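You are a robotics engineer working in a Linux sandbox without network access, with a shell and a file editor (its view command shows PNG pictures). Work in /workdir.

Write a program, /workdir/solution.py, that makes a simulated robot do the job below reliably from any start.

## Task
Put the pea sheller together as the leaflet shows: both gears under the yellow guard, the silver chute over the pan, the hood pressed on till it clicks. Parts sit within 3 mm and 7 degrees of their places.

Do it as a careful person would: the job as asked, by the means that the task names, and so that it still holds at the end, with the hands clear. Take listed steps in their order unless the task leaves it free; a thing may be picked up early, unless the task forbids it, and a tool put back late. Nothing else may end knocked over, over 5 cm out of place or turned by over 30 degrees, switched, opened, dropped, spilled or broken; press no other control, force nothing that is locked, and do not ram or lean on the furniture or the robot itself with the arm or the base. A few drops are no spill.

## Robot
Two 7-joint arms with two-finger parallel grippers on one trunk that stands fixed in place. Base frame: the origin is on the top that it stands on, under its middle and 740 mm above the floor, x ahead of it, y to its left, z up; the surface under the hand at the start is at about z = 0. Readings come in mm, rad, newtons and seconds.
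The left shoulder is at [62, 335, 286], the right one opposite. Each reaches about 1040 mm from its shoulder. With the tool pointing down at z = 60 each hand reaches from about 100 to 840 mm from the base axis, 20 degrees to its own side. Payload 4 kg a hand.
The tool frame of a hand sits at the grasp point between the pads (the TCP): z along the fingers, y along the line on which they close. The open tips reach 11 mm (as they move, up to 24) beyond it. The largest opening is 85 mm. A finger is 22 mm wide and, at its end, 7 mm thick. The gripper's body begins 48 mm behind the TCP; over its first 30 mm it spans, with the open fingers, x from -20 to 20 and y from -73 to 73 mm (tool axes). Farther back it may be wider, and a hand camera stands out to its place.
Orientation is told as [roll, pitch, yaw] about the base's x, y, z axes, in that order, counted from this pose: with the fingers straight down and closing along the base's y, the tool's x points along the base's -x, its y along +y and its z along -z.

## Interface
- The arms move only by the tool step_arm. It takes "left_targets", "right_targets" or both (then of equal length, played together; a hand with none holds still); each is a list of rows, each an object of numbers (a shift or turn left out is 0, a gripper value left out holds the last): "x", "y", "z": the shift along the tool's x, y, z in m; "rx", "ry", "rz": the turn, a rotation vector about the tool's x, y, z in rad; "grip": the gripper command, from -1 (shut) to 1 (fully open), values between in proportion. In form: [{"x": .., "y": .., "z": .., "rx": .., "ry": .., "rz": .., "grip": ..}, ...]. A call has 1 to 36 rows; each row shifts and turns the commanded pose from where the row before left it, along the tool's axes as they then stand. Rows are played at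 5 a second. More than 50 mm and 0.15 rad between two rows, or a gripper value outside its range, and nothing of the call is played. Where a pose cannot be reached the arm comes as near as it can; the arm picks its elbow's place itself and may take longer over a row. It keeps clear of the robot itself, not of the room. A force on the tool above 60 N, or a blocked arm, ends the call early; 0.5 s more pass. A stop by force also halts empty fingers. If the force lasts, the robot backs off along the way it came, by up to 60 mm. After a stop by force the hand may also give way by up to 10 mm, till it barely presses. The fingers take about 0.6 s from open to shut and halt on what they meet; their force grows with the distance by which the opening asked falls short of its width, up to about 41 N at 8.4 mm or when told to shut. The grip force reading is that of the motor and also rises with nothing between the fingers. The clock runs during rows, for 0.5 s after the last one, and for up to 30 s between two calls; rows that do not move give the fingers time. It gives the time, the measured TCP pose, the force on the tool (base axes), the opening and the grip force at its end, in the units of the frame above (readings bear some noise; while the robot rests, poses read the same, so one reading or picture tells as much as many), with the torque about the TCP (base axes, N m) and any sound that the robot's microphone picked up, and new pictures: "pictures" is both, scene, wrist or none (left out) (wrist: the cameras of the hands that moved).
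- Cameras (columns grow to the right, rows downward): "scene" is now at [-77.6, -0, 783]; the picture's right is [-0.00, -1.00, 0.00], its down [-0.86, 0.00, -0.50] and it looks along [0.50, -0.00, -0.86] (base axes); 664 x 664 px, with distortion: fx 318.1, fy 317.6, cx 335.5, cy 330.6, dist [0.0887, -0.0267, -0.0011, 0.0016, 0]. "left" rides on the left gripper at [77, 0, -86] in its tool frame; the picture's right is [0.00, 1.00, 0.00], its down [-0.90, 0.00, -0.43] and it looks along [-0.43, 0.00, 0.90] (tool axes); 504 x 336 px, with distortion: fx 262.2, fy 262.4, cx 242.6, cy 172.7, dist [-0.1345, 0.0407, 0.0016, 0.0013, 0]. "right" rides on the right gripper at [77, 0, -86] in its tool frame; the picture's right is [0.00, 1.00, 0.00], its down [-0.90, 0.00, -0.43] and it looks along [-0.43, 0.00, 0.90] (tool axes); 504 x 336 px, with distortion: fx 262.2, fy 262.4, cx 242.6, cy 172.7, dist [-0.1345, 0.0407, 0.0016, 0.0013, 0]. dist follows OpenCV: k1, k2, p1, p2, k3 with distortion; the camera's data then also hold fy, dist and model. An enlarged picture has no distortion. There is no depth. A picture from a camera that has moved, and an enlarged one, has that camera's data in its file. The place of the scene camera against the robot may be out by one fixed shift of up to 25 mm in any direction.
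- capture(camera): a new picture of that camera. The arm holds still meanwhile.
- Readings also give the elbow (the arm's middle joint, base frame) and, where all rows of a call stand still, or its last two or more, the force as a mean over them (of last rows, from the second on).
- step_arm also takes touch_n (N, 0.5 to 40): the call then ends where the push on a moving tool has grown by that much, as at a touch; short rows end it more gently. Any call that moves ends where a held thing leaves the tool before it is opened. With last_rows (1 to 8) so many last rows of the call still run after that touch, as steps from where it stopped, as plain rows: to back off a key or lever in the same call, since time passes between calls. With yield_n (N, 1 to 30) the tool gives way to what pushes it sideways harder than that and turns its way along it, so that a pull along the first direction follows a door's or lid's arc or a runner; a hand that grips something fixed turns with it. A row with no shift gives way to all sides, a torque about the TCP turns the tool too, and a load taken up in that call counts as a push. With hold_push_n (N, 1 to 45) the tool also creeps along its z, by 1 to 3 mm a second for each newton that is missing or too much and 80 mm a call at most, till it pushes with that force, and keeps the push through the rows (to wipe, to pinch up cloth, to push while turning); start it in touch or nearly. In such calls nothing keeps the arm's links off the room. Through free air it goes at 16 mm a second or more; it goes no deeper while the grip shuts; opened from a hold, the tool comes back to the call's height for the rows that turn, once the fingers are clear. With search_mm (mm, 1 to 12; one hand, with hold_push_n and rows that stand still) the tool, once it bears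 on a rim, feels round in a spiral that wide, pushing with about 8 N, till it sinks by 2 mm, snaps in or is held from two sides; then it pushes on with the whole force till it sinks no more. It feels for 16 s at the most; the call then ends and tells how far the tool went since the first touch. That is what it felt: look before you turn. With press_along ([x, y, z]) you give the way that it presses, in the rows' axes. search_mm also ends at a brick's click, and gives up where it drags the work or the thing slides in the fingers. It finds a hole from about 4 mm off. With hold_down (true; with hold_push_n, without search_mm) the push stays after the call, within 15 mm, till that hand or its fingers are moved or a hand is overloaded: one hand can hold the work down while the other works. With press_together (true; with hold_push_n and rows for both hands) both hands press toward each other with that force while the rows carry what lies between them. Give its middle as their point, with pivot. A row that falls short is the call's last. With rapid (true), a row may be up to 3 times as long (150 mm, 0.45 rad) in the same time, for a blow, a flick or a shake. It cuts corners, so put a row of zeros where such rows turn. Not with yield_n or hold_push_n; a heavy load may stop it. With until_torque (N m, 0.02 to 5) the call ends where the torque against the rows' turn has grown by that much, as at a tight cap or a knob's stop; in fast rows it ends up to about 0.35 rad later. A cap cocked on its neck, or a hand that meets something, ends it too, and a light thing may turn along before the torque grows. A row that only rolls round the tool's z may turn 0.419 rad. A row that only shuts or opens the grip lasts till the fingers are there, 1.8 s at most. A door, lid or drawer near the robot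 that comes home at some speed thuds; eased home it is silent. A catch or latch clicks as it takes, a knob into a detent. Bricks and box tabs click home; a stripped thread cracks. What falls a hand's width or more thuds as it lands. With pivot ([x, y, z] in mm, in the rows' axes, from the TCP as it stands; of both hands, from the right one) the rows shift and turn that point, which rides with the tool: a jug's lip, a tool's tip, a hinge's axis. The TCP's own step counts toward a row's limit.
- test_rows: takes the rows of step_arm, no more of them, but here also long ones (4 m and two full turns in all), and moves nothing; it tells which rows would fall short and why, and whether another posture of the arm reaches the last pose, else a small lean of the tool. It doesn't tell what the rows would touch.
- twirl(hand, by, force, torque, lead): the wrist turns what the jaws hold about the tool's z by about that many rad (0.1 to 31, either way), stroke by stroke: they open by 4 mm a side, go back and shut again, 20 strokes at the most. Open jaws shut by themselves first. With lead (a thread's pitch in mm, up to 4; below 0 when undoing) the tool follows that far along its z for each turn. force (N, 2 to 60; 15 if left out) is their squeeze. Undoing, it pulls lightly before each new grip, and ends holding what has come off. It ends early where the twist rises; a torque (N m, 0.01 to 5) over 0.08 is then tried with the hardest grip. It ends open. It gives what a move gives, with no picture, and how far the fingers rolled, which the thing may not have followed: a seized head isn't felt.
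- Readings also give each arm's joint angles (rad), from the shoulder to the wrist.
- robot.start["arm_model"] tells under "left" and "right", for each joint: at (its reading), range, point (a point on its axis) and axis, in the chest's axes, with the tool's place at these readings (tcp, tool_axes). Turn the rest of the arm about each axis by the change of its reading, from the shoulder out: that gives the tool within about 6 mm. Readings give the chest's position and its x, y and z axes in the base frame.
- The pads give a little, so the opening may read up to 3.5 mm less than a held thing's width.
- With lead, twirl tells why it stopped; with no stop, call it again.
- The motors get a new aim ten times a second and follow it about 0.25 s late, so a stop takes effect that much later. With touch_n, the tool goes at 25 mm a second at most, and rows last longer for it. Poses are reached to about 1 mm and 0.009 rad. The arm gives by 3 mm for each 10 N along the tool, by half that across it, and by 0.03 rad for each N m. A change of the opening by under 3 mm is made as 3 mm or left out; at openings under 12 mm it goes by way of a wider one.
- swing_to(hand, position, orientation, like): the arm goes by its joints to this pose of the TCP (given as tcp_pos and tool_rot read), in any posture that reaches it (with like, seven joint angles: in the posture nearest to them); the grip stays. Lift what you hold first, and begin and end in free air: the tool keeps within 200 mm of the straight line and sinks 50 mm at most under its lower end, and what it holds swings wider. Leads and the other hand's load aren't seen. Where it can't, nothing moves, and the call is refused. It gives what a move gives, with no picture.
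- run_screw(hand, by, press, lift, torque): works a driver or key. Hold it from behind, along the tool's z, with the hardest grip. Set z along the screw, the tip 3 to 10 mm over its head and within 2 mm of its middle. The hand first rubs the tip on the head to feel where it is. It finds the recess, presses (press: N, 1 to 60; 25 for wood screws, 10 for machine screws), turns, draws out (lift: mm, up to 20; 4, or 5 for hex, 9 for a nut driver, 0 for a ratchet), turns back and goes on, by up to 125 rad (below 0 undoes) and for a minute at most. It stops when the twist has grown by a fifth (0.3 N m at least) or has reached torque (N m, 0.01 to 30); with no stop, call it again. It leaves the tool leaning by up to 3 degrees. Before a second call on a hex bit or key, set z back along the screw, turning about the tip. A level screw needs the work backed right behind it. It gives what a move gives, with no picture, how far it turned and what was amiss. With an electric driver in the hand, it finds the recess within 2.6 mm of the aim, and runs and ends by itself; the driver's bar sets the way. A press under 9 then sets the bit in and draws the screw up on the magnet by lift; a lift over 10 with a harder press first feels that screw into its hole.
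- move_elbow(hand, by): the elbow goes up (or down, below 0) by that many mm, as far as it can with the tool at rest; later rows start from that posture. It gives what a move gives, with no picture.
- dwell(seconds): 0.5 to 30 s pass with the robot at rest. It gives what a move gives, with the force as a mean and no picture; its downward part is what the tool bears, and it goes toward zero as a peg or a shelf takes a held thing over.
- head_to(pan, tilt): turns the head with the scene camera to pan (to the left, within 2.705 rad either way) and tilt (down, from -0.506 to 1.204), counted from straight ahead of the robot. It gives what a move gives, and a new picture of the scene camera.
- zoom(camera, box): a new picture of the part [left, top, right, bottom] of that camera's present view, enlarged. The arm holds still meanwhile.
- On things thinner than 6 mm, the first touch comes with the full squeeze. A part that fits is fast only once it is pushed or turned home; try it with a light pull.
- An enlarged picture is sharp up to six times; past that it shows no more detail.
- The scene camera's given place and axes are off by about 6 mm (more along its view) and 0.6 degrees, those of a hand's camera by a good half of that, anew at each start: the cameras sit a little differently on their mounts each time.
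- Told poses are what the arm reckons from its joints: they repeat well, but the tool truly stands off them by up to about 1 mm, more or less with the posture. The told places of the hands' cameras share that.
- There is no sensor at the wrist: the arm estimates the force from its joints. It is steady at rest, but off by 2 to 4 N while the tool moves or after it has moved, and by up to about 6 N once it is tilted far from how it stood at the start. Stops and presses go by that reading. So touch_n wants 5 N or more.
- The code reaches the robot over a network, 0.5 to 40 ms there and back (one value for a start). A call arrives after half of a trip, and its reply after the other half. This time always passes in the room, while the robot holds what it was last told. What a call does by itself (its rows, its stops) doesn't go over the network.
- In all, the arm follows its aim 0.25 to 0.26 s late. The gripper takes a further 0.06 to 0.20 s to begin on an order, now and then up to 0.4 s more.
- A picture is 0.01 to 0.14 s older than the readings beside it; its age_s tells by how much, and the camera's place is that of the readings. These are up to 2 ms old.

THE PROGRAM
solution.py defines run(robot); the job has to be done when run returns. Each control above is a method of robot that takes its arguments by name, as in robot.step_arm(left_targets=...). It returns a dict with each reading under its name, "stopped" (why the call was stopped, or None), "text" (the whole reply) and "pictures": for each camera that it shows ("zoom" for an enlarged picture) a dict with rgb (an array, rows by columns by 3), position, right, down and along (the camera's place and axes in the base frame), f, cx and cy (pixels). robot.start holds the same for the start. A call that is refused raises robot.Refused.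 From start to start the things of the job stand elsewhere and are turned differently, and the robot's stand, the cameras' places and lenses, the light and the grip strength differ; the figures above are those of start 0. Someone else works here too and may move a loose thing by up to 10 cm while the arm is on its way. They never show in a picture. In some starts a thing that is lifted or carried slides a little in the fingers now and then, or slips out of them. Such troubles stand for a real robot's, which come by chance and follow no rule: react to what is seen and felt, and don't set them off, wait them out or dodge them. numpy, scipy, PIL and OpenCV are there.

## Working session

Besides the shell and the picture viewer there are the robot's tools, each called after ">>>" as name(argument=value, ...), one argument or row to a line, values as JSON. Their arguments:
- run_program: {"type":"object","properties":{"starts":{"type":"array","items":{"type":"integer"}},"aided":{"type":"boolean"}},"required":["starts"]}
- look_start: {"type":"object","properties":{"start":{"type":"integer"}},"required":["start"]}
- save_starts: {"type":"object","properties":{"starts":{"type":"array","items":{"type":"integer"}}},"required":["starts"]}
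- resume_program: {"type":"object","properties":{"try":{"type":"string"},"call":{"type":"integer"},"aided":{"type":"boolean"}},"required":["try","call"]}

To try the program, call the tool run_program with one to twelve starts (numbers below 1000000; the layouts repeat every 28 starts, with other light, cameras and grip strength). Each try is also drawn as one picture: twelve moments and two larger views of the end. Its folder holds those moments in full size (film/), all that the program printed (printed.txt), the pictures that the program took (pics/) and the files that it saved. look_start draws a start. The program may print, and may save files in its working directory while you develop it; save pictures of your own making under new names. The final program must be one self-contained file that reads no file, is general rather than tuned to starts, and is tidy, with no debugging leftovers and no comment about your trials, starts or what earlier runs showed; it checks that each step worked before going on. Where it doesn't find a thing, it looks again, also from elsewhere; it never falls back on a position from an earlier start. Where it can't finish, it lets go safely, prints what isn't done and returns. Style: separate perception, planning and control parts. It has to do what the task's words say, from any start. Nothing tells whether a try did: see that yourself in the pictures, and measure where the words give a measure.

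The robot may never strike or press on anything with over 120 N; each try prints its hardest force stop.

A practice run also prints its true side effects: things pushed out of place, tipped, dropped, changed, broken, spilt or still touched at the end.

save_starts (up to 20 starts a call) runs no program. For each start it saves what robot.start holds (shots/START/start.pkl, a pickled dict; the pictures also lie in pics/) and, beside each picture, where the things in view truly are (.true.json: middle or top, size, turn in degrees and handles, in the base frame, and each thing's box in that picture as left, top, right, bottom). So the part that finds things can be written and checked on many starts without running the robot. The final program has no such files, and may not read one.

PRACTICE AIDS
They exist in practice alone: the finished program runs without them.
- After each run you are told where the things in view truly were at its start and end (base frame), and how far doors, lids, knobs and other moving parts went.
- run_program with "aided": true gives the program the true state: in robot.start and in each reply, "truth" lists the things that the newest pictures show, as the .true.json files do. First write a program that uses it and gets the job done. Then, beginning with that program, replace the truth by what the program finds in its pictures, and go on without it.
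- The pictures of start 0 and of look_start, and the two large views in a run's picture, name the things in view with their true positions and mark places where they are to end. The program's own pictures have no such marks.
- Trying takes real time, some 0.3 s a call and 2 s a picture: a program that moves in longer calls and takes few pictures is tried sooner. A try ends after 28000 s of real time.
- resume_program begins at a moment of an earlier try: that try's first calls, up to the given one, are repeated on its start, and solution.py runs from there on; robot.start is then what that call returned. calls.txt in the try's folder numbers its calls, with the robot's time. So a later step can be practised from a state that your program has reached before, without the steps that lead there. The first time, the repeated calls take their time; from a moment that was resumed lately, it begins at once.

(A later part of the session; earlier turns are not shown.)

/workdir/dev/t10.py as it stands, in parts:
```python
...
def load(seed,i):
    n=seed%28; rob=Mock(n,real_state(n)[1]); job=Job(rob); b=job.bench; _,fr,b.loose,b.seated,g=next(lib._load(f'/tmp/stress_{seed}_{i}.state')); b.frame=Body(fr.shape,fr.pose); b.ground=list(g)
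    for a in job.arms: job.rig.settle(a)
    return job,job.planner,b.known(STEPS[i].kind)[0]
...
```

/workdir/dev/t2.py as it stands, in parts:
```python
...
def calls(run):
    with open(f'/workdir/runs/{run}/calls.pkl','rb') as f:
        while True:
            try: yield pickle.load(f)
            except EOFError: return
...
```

```bash
cd /workdir && python - <<'E'
import pickle,numpy as np
f=open('runs/029_start224/calls.pkl','rb')
while True:
    try: n,name,kw,r=pickle.load(f)
    except EOFError: break
    if n in (152,154,155,158,161,164):
        print(n,name,{k:(v if not isinstance(v,list) else len(v)) for k,v in kw.items()})
        print('   ',{k:v for k,v in r.items() if not k.startswith(('right','chest','head','text'))})
E
echo; grep -h "travel .* False" runs/02[2-9]*/log.txt -B1 | grep -v "^--" | awk '/travel .* False/{ if (prev !~ /STOP|EXTRA/) print } {prev=$0}' | cut -c1-150
```

```text
152 step_arm {'left_targets': 4}
    {'stopped': None, 't': 233.9, 'left_tcp_pos': [641.6, -110.3, 61.2], 'left_tool_rot': [0.236, 0.763, 1.913], 'left_force': [1.8, 0.0, -1.9], 'left_ft_torque': [0.08, 0.34, -0.3], 'left_gripper_width': 68.0, 'left_grip_force': 44.8, 'left_joint angles': [0.199, 1.14, -0.363, 1.136, -0.654, 0.724, 1.477], 'left_elbow': [435.0, 260.9, 464.2], "left joints allow a turn about the tool's z of": [2.443, -4.712]}
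154 step_arm {'left_targets': 36}
    {'stopped': None, 't': 242.2, 'left_tcp_pos': [544.3, -149.3, 208.5], 'left_tool_rot': [0.033, -0.265, -1.396], 'left_force': [0.8, 1.2, -2.1], 'left_ft_torque': [-0.13, 0.01, 0.02], 'left_gripper_width': 68.0, 'left_grip_force': 45.5, 'left_joint angles': [1.054, 0.899, 0.846, 1.009, -0.848, 1.302, -2.072], 'left_elbow': [230.0, 45.1, 543.8], "left joints allow a turn about the tool's z of": [5.76, -1.047]}
155 step_arm {'left_targets': 9}
    {'stopped': None, 't': 244.5, 'left_tcp_pos': [591.5, -211.2, 69.0], 'left_tool_rot': [-0.025, -0.386, -1.035], 'left_force': [0.8, -1.6, 10.4], 'left_ft_torque': [-0.24, 0.91, 0.08], 'left_gripper_width': 68.0, 'left_grip_force': 45.8, 'left_joint angles': [1.04, 1.145, 0.801, 0.993, -1.068, 0.993, -2.321], 'left_elbow': [261.0, 1.1, 455.9], "left joints allow a turn about the tool's z of": [6.283, -0.698]}
158 step_arm {'left_targets': 2}
    {'stopped': None, 't': 245.5, 'left_tcp_pos': [592.1, -212.8, 68.2], 'left_tool_rot': [-0.017, -0.395, -1.038], 'left_force': [3.8, -5.1, 18.9], 'left_ft_torque': [-0.73, 1.56, 0.19], 'left_gripper_width': 68.4, 'left_grip_force': 45.4, 'left_joint angles': [1.045, 1.143, 0.799, 1.002, -1.07, 0.976, -2.316], 'left_elbow': [258.9, 1.1, 456.2], "left joints allow a turn about the tool's z of": [6.283, -0.698]}
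161 step_arm {'left_targets': 2}
    {'stopped': None, 't': 246.4, 'left_tcp_pos': [587.8, -200.8, 39.6], 'left_tool_rot': [0.043, -0.349, -1.07], 'left_force': [-0.2, -0.5, -1.6], 'left_ft_torque': [0.15, 0.22, 0.0], 'left_gripper_width': 68.0, 'left_grip_force': 45.9, 'left_joint angles': [1.079, 1.176, 0.817, 1.035, -1.044, 0.935, -2.307], 'left_elbow': [251.0, -10.1, 443.0], "left joints allow a turn about the tool's z of": [6.283, -0.698]}
164 step_arm {'left_targets': 2}
    {'stopped': None, 't': 247.8, 'left_tcp_pos': [591.4, -206.7, 58.9], 'left_tool_rot': [-0.001, -0.375, -1.042], 'left_force': [-0.2, -0.5, -1.9], 'left_ft_torque': [0.07, -0.03, -0.05], 'left_gripper_width': 68.0, 'left_grip_force': 45.1, 'left_joint angles': [1.059, 1.159, 0.827, 1.012, -1.082, 0.981, -2.311], 'left_elbow': [256.0, -4.0, 450.0], "left joints allow a turn about the tool's z of": [6.283, -0.698]}

 520.5 #322    travel left False to [489.86 -29.54 277.3 ] off [  0.8   0.  -20.6] 0.6 w 0.0
 585.5 #347    travel left False to [489.77 -29.43 278.5 ] off [  0.3  -1.  -21.5] 0.3 w 0.0
 653.2 #401    travel right False to [489.96 -30.12 278.1 ] off [  0.    0.5 -21.2] 0.3 w 0.0
 661.0 #414    travel right False to [ 318.95 -140.63  277.9 ] off [  1.1   0.2 -14. ] 0.1 w 0.0
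 547.9 #317    travel left False to [490.07 -29.79 277.7 ] off [  0.2  -0.8 -27.1] 0.7 w 0.0
 527.5 #324    travel right False to [490.15 -29.79 278.9 ] off [  0.6  -0.4 -21. ] 0.3 w 0.0
 680.0 #403    travel left False to [490.12 -30.04 278.  ] off [  0.7   0.  -16.5] 0.2 w 0.0
 492.4 #318    travel left False to [489.85 -30.55 278.2 ] off [  0.8   0.3 -14.7] 0.3 w 0.0
 551.2 #339    travel left False to [489.37 -30.8  277.7 ] off [  1.   -0.7 -16.9] 0.4 w 0.0
 479.8 #307    travel left False to [440.8  -29.85 279.3 ] off [  0.9   0.3 -13.4] 0.1 w 0.0
 481.4 #304    travel left False to [489.39 -29.03 278.2 ] off [  0.9  -0.6 -23.5] 0.5 w 0.0
 256.9 #164    travel right False to [443.65 -29.77 200.02] off [ 0.2  -0.36 -0.02] 0.2 w 9.1
 525.7 #293    travel right False to [535.65 -29.46 199.97] off [ 0.7   0.44 10.83] 0.5 w 8.8
1070.5 #604    travel left False to [489.88 -30.28 277.9 ] off [  0.2  -0.3 -14.5] 0.2 w 0.0
 397.9 #264    travel right False to [270.17 -44.11 194.41] off [-0.54  0.24  0.09] 0.1 w 10.4
 488.2 #324    travel right False to [ 266.67 -136.1   196.11] off [ 0.9  85.69 10.29] 1.9 w 10.4
 776.6 #492    travel right False to [270.38 -90.86 278.1 ] off [ -0.4   0.2 -18.1] 0.0 w 0.0
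 351.2 #220    travel right False to [490.27  24.58 188.76] off [-6.1  -9.   10.14] 6.9 w 46.8
 416.6 #264    travel left False to [490.27  24.58 188.76] off [ 0.31  0.03 10.74] 0.1 w 46.8
 750.3 #461    travel left False to [490.75 -28.8  278.  ] off [ -0.4  -2.1 -22.3] 0.3 w 0.0
 205.7 #133    travel left False to [444.63 -29.48 200.2 ] off [0.15 0.17 0.  ] 0.2 w 8.9
 266.2 #176    travel right False to [536.63 -29.67 200.28] off [-0.2  -0.03  0.42] 0.4 w 8.9
1248.1 #612    travel left False to [490.77 -29.4  277.9 ] off [ -0.3  -0.4 -21.8] 0.2 w 0.0
 384.2 #226    travel left False to [535.94 -30.45 194.46] off [ 0.3  -0.02 -0.06] 0.2 w 8.7
 464.4 #286    travel left False to [490.5   23.96 200.15] off [-37.17  -2.21  11.65] 7.2 w 46.7
 723.7 #435    travel left False to [490.62 -30.17 278.  ] off [ -0.7  -0.4 -21.7] 0.3 w 0.0
 481.6 #294    travel left False to [418.54 -30.08 228.21] off [-12.1    2.79  17.19] 6.9 w 36.0
 596.6 #359    travel left False to [418.54 -30.08 228.21] off [ 0.7  -0.21 17.39] 0.3 w 36.0
 769.9 #453    travel left False to [490.43 -30.31 278.4 ] off [  0.1   0.4 -22.5] 0.3 w 0.0
 296.6 #196    travel right False to [344.66 -29.53 194.74] off [ 48.12 -80.32  10.16] 27.7 w 9.1
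 372.1 #240    travel right False to [344.66 -29.53 194.74] off [ 0.12 -0.22 -0.54] 0.2 w 9.1
 542.4 #344    travel right False to [490.24 -83.22 197.3 ] off [-0.17  0.62 -0.6 ] 0.2 w 46.8
 653.3 #408    travel right False to [490.24 -83.22 197.3 ] off [-0.47  0.32 11.2 ] 0.3 w 46.8
 876.1 #533    travel right False to [490.19 -29.46 278.1 ] off [  0.1   0.1 -13.9] 0.2 w 0.0
 583.0 #360    travel left False to [491.65 -30.12 278.1 ] off [ -1.1  -0.8 -20.8] 0.5 w 0.0
 486.8 #301    travel left False to [490.07 -29.66 277.7 ] off [ -0.1  -0.7 -21.1] 0.3 w 0.0
 547.0 #345    travel left False to [490.43 -30.3  278.2 ] off [  0.   -0.3 -16. ] 0.3 w 0.0
 549.8 #341    travel left False to [489.85 -29.89 278.1 ] off [ -0.1  -0.5 -14.3] 0.1 w 0.0
 545.4 #328    travel right False to [269.85 -90.48 278.1 ] off [  0.2   0.4 -17.9] 0.3 w 0.0
 588.2 #342    travel left False to [490.5  -30.26 278.2 ] off [  0.7  -0.2 -21.1] 0.4 w 0.0
 455.0 #289    travel left False to [489.75 -28.76 278.1 ] off [  1.   -1.3 -16. ] 0.3 w 0.0
 521.3 #306    travel left False to [490.63 -29.86 278.3 ] off [ -0.2   0.1 -16.2] 0.2 w 0.0
 536.9 #328    travel left False to [490.27 -31.1  278.  ] off [  1.2  -0.3 -22. ] 0.3 w 0.0
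 490.8 #300    travel left False to [390.01 -29.92 278.  ] off [ -0.1  -0.6 -24.1] 0.7 w 0.0
 484.8 #272    travel left False to [488.94  22.66 203.9 ] off [-9.2  0.2 -5.6] 1.2 w 64.8
 613.5 #343    travel right False to [489.8 -29.6 277.9] off [  0.3   0.  -19. ] 0.0 w 0.0
 489.9 #307    travel left False to [489.85 -29.98 278.1 ] off [  0.3  -0.8 -20.7] 0.2 w 0.0
 685.7 #372    travel right False to [490.03 -29.6  277.8 ] off [  0.2   0.1 -18.4] 0.0 w 0.0
 244.5 #155    travel left False to [ 590.83 -207.77   58.91] off [ 1.03 -3.08 10.09] 1.4 w 68.0
 245.5 #158    travel left False to [ 590.83 -207.77   58.91] off [ 1.63 -4.68  9.29] 1.4 w 68.4
 246.4 #161    travel left False to [ 590.83 -207.77   58.91] off [ -2.67   7.32 -19.31] 2.9 w 68.0
 731.4 #449    travel left False to [490.59 -30.25 278.  ] off [ -0.6  -0.6 -22.3] 0.3 w 0.0
 478.3 #292    travel left False to [440.27 -29.83 277.8 ] off [ -0.2  -0.6 -18.3] 0.5 w 0.0
 619.5 #366    travel left False to [490.34 -30.33 278.  ] off [  0.8  -1.3 -27.2] 0.7 w 0.0
 585.1 #361    travel left False to [490.56 -29.74 278.2 ] off [ -0.3  -0.6 -22.6] 0.3 w 0.0
 732.5 #439    travel left False to [489.58 -30.02 277.6 ] off [  0.2  -0.3 -21.7] 0.4 w 0.0
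 582.2 #350    travel right False to [491.04 -29.67 277.9 ] off [ -0.2  -0.2 -14.2] 0.0 w 0.0
 463.1 #303    travel right False to [ 319.53 -140.59  278.  ] off [ 0.2  0.1 -9.3] 0.1 w 0.0
 554.7 #318    travel left False to [489.53 -28.55 277.8 ] off [  0.4  -1.7 -21.3] 0.5 w 0.0
 509.3 #321    travel right False to [489.87 -29.27 278.  ] off [  0.5   0.1 -19.8] 0.3 w 0.0
 538.4 #340    travel right False to [489.79 -29.07 278.6 ] off [ -0.2  -0.4 -14. ] 0.0 w 0.0
 479.1 #299    travel left False to [489.19 -29.47 277.8 ] off [  0.   -0.8 -16.1] 0.3 w 0.0
```

```bash
cd /workdir; ls; wc -l src/*.py; cat src/20_kit.py
```

```text
dev
pics
runs
shots
solution.py
src
start0
view
    17 src/00_head.py
   255 src/10_geometry.py
   286 src/20_kit.py
   700 src/30_perception.py
   686 src/40_planning.py
   233 src/50_control.py
   598 src/60_job.py
  2775 total


# =============================================================================================
# The kit: drawings of the parts and of the hand, and the leaflet's steps
# =============================================================================================
# The frame's x runs from the gears to the crank and its y away from the pan; its origin is on
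# the table between the cheeks. Each part is drawn as it sits in the frame.

SIDES = (-1, 1)
BOARD_TOP = 17.8
POST_TOP = 147.0
HALF_TURN = planar(0, 0, np.pi)


def rim(x, y, z, wall, chamfer, paint=None):
    """Four walls round the floor x by y, chamfered inside at the top."""
    def section(at, side):
        return [(at, z[0]), (at + side * wall, z[0]), (at + side * wall, z[1]),
                (at + side * chamfer, z[1]), (at, z[1] - 1.2 * chamfer)]
    return ([Prism(1, section(at, side), y[0] - wall, y[1] + wall, paint=paint) for at, side in zip(x, SIDES)]
            + [Prism(0, section(at, side), x[0] - wall, x[1] + wall, paint=paint) for at, side in zip(y, SIDES)])


def draw_frame():
    prisms = [box((-114, 114), (-124.2, 73.8), (0, 17.3)),
              *rim((-29.3, 29.3), (-112.6, -23.9), (17.3, 24), 3.75, 1.1),
              box((-88.8, -52), (-27, 27), (63.7, 72), 'shade'),
              *rim((-84, -59.3), (-21.4, 21.4), (72, 80), 2.95, 1.25, 'shade')]
    post = [(11.1, 85.6), (21.9, 85.6), (21.9, 146.7), (13.5, 146.7), (11.1, 142.6)]
    pocket = [(29.1, 85.6), (37, 85.6), (37, 105.6), (31, 105.6), (29.1, 102.7)]
    stop = [(52, 79.4), (55.9, 79.4), (55.9, 101.5), (52.6, 101.5), (52, 100)]
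    for s in SIDES:
        prisms.append(Prism(0, [(-46, 17.3), (46, 17.3), (37, 85.6), (-37, 85.6)], s * 40.1, s * 52, paint='shade'))
        for t in SIDES:
            prisms += [Prism(0, flipped(post, t), s * 40.1, s * 52, paint='shade'),
                       Prism(0, flipped(pocket, t), s * 40.1, s * 52, paint='shade'),
                       Prism(1, flipped(stop, s), t * 21.9, t * 35.9, paint='shade')]
    return Shape(prisms, 2.5, 'wood')


def draw_block(paint, height, groove_above, groove_below):
    cheek = [(9.54, 0), (10.64, 1.26), (10.64, height - 1.26), (9.54, height)]
    cheek += [(5.98, height), (4.45, height - 1.63)] if groove_above else [(4.45, height)]
    cheek += [(4.45, 1.63), (5.98, 0)] if groove_below else [(4.45, 0)]
    flange = [(6.48, 1.93), (7.7, 0), (9.44, 0), (9.44, height), (7.7, height), (6.48, height - 1.93)]
    return Shape([box((-9.44, 9.44), (-4.45, 4.45), (4.46 * groove_below, height - 4.46 * groove_above))]
                 + [Prism(0, flipped(cheek, s), -9.44, 9.44) for s in SIDES]
                 + [Prism(1, flipped(flange, t), s * 9.54, s * 14.33) for s in SIDES for t in SIDES], 1, paint)


def draw_chute(paint, bar, floor, wall):
    return Shape([box((-51.4, 51.4), bar, (0, 17.6)), Prism(0, floor, -25.1, 25.1)]
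                 + [Prism(0, wall, s * 25.1, s * 28) for s in SIDES], 2, paint)


def draw_roller(crank):
    prisms = [rod(12.9, -34, 34), rod(11.9, -76, -66.9, paint='silver'),
              rod(4, -66.9, 66.5 if crank else 59, paint='silver')]
    if crank:
        prisms += [box((66.5, 72.3), (-6, 6), (-59.2, 6.7), 'green'), rod(8.5, 73.6, 107.5, (0, -53.4), paint='shade')]
    return Shape(prisms, 2, 'red')


def draw_pan():
    def octagon(x, y, cut):
        half = [(-x, y - cut), (cut - x, y), (x - cut, y), (x, y - cut)]
        return np.vstack([half, flipped(half, -1, -1)])
    outer, inner = octagon(28.5, 43.6, 3), octagon(26.85, 41.95, 2)
    walls = [Prism(2, [outer[k - 1], outer[k], inner[k], inner[k - 1]], 1, 33.9) for k in range(8)]
    return Shape([Prism(2, inner, 0, 1.6), *walls], 2, 'white', filleted=True)


def draw_guard():
    return Shape([box((-11.85, 11.85), (-20.85, 20.85), (72, 74.7)), box((-11.85, -9.15), (-20.85, 20.85), (0, 72))]
                 + [box((-9.15, 11.85), (s * 18.15, s * 20.85), (0, 72)) for s in SIDES],
                 1.5, 'yellow', shade=box((-10, 11), (-19, 19), (-1, 73)))


def draw_hood():
    skirt = [(23.55, 0), (26.1, 0), (26.1, 11), (22.2, 11), (22.2, 3)]
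    tab = [(36, 1), (38.2, 1), (39.56, 4), (39.56, 11), (36, 11)]
    handle = [(-4.4, 15.45), (4.4, 15.45), (4.4, 29.3), (2.7, 31), (-2.7, 31), (-4.4, 29.3)]
    return Shape([box((-59, 59), (-26.2, 26.2), (11, 15.45)), Prism(0, handle, -20.25, 20.25)]
                 + [Prism(0, flipped(skirt, s), -57.2, 57.2) for s in SIDES]
                 + [Prism(1, flipped(tab, s), t * 15.2, t * 21.5) for s in SIDES for t in SIDES], 2, 'green')


def draw_rest():
    return Shape([box((-60, 60), (-24, 24), (0, 8))]
                 + [box((s * 42, s * 50), (-12, 12), (8, 27)) for s in SIDES], 2.5, 'wood')


def draw_leaflet():
    return Shape([Prism(0, [(-96.5, 0), (54.5, 261.5), (56, 260.5), (-95, 0)], -210, 210),
                  box((-210, 210), (-95, 96.5), (0, 1.5)),
                  Prism(0, [(96.5, 1.5), (-20, 1.5), (-20, 128), (22, 201)], -70, 70)], 8, 'white')


@dataclass(eq=False)
class Pinch:
    """A way to hold a part between the pads. In each list the best choice comes first."""
    point: tuple            # the middle between the pads
    axis: np.ndarray        # the line on which they close
    width: float
    depths: tuple           # how far the tips may reach below the point
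    slides: tuple = (0,)    # how far the pads may stand off it, either way
    skews: tuple = (0,)     # turns against the part, either way, that the closing jaws undo
    cost: float = 0.0
    radial: bool = False    # whether the tips point at the axis however the hand leans


@dataclass(eq=False)
class Kind:
    name: str
    shape: Shape
    count: int = 1
    pinches: tuple = ()
    twins: tuple = (np.eye(4),)     # turns that leave it looking the same
    downs: tuple = ()               # the directions in its own axes that can point down, the usual one first
    squeeze: float = 9.0            # how much narrower than the part the jaws are set

    def __post_init__(self):
        self.downs = self.downs or self._stable_downs()

    def _stable_downs(self):
        hull, middle = ConvexHull(self.shape.verts), self.shape.skin.mean(0)
        downs = [-Z]
        for *normal, offset in hull.equations:
            normal = np.array(normal)
            if any(normal @ twin[:3, :3] @ down > .99 for down in downs for twin in self.twins):
                continue
            flat = rotation_between(normal, Z)[:2]
            foot = ConvexHull(self.shape.verts[np.abs(self.shape.verts @ normal + offset) < .2] @ flat.T)
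            if np.max(foot.equations @ np.r_[flat @ middle, 1]) < -2:
                downs.append(normal)
        return tuple(downs)

    def resting(self, down, x, y, yaw):
        """Its pose when it lies on the table, that side down, with its middle over x, y."""
        rotation = turn(Z * yaw) @ rotation_between(down, -Z)
        middle = rotation @ self.shape.middle
        return pose((x - middle[0], y - middle[1], np.max(self.shape.verts @ down)), rotation)

    def rests(self):
        """Each different way for it to lie with its middle over the origin: that side down, at that pose."""
        rests = [(down, self.resting(down, 0, 0, 0) @ twin) for twin in self.twins for down in self.downs]
        return [(down, at) for k, (down, at) in enumerate(rests)
                if all(at[2, :3] @ other[2, :3] < .99 for _, other in rests[:k])]

    def tipping(self, rest, way):
        """The point about which it tips that way from a resting pose, and up to what angle it would fall back."""
        verts, middle = apply(rest, self.shape.verts), apply(rest, self.shape.skin.mean(0))
        foot = verts[verts[:, 2] < .2]
        sides = ConvexHull((foot - middle)[:, :2]).equations
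        return foot[np.argmax(foot @ way)], np.arctan2(1, middle[2] * np.max(sides[:, :2] @ way[:2] / -sides[:, 2]))

    def readiness(self, down):
        """1 for a side down from which it can go into the frame as it lies, and less the more it has to be turned."""
        if self is CRANK:
            return 1.0
        rightable = any(abs(pinch.axis @ down) + abs(pinch.axis[2]) < .2 for pinch in self.pinches)
        return max(-twin[2, :3] @ down for twin in self.twins) - .5 * (bool(self.pinches) and not rightable)

    def lies_ready(self, at):
        return self.readiness(self.down_of(at)[0]) > .99

    def lies_flat(self, at):
        down, twin = self.down_of(at)
        return -twin[2, :3] @ down > .997 and apply(at, self.shape.verts)[:, 2].min() < 2.5

    def down_of(self, at):
        """The nearest of its resting directions to a pose, and the twin of the pose that lies so."""
        return max(((down, at @ twin) for down in self.downs for twin in self.twins),
                   key=lambda pair: -pair[1][2, :3] @ pair[0])


@dataclass(eq=False)
class Thing(Body):
    kind: Kind = None
    astray: bool = False    # whether it rests on something else than the bare table


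def block_kind(name, paint, height, groove_above, groove_below, depth):
    middle = (0, 0, height / 2)
    twins = [np.eye(4), HALF_TURN]
    if groove_above and groove_below:
        twins += [twin @ pose((0, 0, height), turn(X * np.pi)) for twin in twins]
    pinches = (Pinch(middle, X, 18.9, (depth, 7, 6.5 - height / 2), (0, 5, 11)),
               Pinch(middle, Y, 28.7, (7, 6.5 - height / 2), (0, 3.5, 8), cost=1.5),
               Pinch(middle, Z, height, (7, 0), (0, 8, 14), cost=3))
    return Kind(name, draw_block(paint, height, groove_above, groove_below), 2, pinches, tuple(twins))


SKEWS = (0, .2, .4)
END_TO_END = Pinch((0, 0, 0), X, 68, (-5.5,), cost=2.5, radial=True)
QUARTER_ROLLS = tuple(pose(rotation=turn(X * k * np.pi / 2)) for k in range(4))

FRAME = Kind('frame', draw_frame(), downs=(-Z,))
LEAFLET = Kind('leaflet', draw_leaflet(), downs=(-Z,))
REST = Kind('roller rest', draw_rest(), twins=(np.eye(4), HALF_TURN), downs=(-Z,))
PAN = Kind('pea pan', draw_pan(), 1,
           (Pinch((0, 0, 22), X, 57, (8, 1), (0, 15, 30)), Pinch((0, 0, 17), Z, 33.9, (-14,), (0, 25), cost=2),
            *(Pinch((0, 42.8 * s, 22), Y, 1.7, (4,), cost=3) for s in SIDES),
            *(Pinch((27.7 * s, 0, 22), X, 1.7, (4,), cost=3) for s in SIDES)),
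           (np.eye(4), HALF_TURN), squeeze=5)
BRONZE = block_kind('bronze bearing', 'bronze', 14, True, False, 3.8)
NYLON = block_kind('nylon bearing', 'white', 27, True, True, -1.5)
PRESSURE = block_kind('pressure block', 'black', 19.9, False, True, .5)
CRANK = Kind('crank roller', draw_roller(True), 1,
             (*(Pinch((0, 0, 0), axis, 26, (8, 3), (0, 20), SKEWS[:2]) for axis in (Z, Y)), END_TO_END),
             downs=(unit(-Y - .082 * Z), unit(Y - .082 * Z)))
PLAIN = Kind('plain roller', draw_roller(False), 1,
             (Pinch((-8, 0, 0), Y, 26, (8, 3), (0, 16), SKEWS), END_TO_END), QUARTER_ROLLS, downs=(-Z,))
HULL = Kind('hull chute',
            draw_chute('red', (-31.45, -25.6), [(-31.45, 20.4), (-31.45, 17.6), (31.5, 0), (31.5, 3.2)],
                       [(-25.4, 0), (-25.4, 35.5), (31.5, 14.4), (31.5, 0)]),
            1, (Pinch((0, 0, 14), X, 56, (7, -5), (0, 12)),
                *(Pinch((43 * s, -28.5, 9), Y, 5.9, (5,), cost=3) for s in SIDES)))
FEED = Kind('feed chute',
            draw_chute('silver', (25.25, 31.2), [(31.2, 20.7), (31.2, 17.6), (-31.5, 28.8), (-31.5, 31.7)],
                       [(25.2, 0), (25.2, 35.7), (-31.5, 45.6), (-31.5, 30.8), (-16.7, 0)]),
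            1, (Pinch((0, 0, 23), X, 56, (7, -3), (0, 12)),
                *(Pinch((43 * s, 28.2, 9), Y, 5.9, (5,), cost=3) for s in SIDES)))
GUARD = Kind('gear guard', draw_guard(), 1,
             (Pinch((0, 0, 58), Y, 41.7, (7,), (0, 8)), Pinch((0, 0, 64), X, 23.7, (9,), (0, 10), cost=2)), squeeze=6)
HOOD = Kind('hood', draw_hood(), 1,
            (Pinch((0, 0, 23), Y, 10.1, (4.8,), (0, 10), SKEWS), Pinch((0, 0, 23), X, 44, (4.8,), cost=1.5),
             Pinch((0, 0, 8), Y, 52.4, (5,), (0, 35), cost=2.5),
             *(Pinch((35 * s, 22 * t, 7.7), Z, 15.45, (9,), cost=2.5) for s in SIDES for t in SIDES)),
            (np.eye(4), HALF_TURN), squeeze=12)
PARTS = (HOOD, CRANK, HULL, PLAIN, GUARD, BRONZE, PAN, FEED, NYLON, PRESSURE)


@dataclass(eq=False)
class Step:
    """One part to set into the frame, straight down."""
    kind: Kind
    seat: tuple             # where its origin ends, in the frame's axes
    mouth: float            # the height of its origin when it is just clear of all that it passes
    drop: float = 0.0       # how far above its seat it is let go, where the fingers can't follow it down
    lean: float = .3        # how far from upright the hand may be that sets it
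    turns: tuple = ()       # the ways round that it may sit, if they aren't its twins

    def __post_init__(self):
        self.turns = self.turns or self.kind.twins


STEPS = (
    Step(PAN, (0, -68.3, BOARD_TOP), 26, lean=1.),
    *(Step(BRONZE, (46 * s, 0, 86), POST_TOP) for s in SIDES),
    Step(CRANK, (0, 0, 99.5), POST_TOP + 4, turns=QUARTER_ROLLS[1::2] + QUARTER_ROLLS[:1]),
    *(Step(NYLON, (46 * s, 0, 100), POST_TOP) for s in SIDES),
    Step(PLAIN, (0, 0, 126.5), POST_TOP + 4),
    *(Step(PRESSURE, (46 * s, 0, 127), POST_TOP, drop=5) for s in SIDES),
    Step(HULL, (0, 54, 86), POST_TOP),
    Step(FEED, (0, -53.8, 86), POST_TOP),
    Step(GUARD, (-71.7, 0, 72), 140),
    Step(HOOD, (0, 0, 139.5), POST_TOP, lean=.6),
)


def tip_reach(width):
    """How far the fingertips reach past the TCP at an opening."""
    return min(24.0, np.sqrt(57.15 ** 2 - (width / 2 - 4.9) ** 2) - 32.04) if width > 10 else 24.0


@functools.cache
def draw_hand(width):
    """The gripper with its camera, in the tool's axes, at an opening in whole mm."""
    tip, half = tip_reach(width), width / 2
    knuckle = 61 + width / 7
    prisms = [box((-20, 20), (-24, 24), (-60, -48)), box((-30, 30), (-42, 42), (-85, -60)),
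              rod(46, -185, -85, axis=2), box((-57, -37), (-16, 16), (-122, -85)),
              box((40, 100), (-15, 15), (-120, -82)), box((35, 82), (-45, 45), (-178, -130))]
    finger = [(half, tip), (half + 6.5, tip), (half + 13, tip - 8), (half + 14, tip - 37), (half, tip - 37)]
    links = [(half + 3, tip - 37), (half + 24, tip - 37), (half + 30, tip - 45), (knuckle, -62), (knuckle, -76),
             (20, -76), (8, -55)]
    for s in SIDES:
        corners = flipped(links, s)
        prisms += [Prism(0, flipped(finger, s), -11, 11), Prism(0, corners[ConvexHull(corners).vertices], -20, 20)]
    return Shape(prisms, 5)


HEAD_POST = Shape([rod(52, 0, 45, axis=2), box((-38, 38), (-30, 30), (45, 92)), box((-95, 78), (-26, 26), (90, 114)),
                   Prism(1, [(-20, 112), (18, 112), (-108, 690), (-142, 690)], -18, 18)], 12)
```

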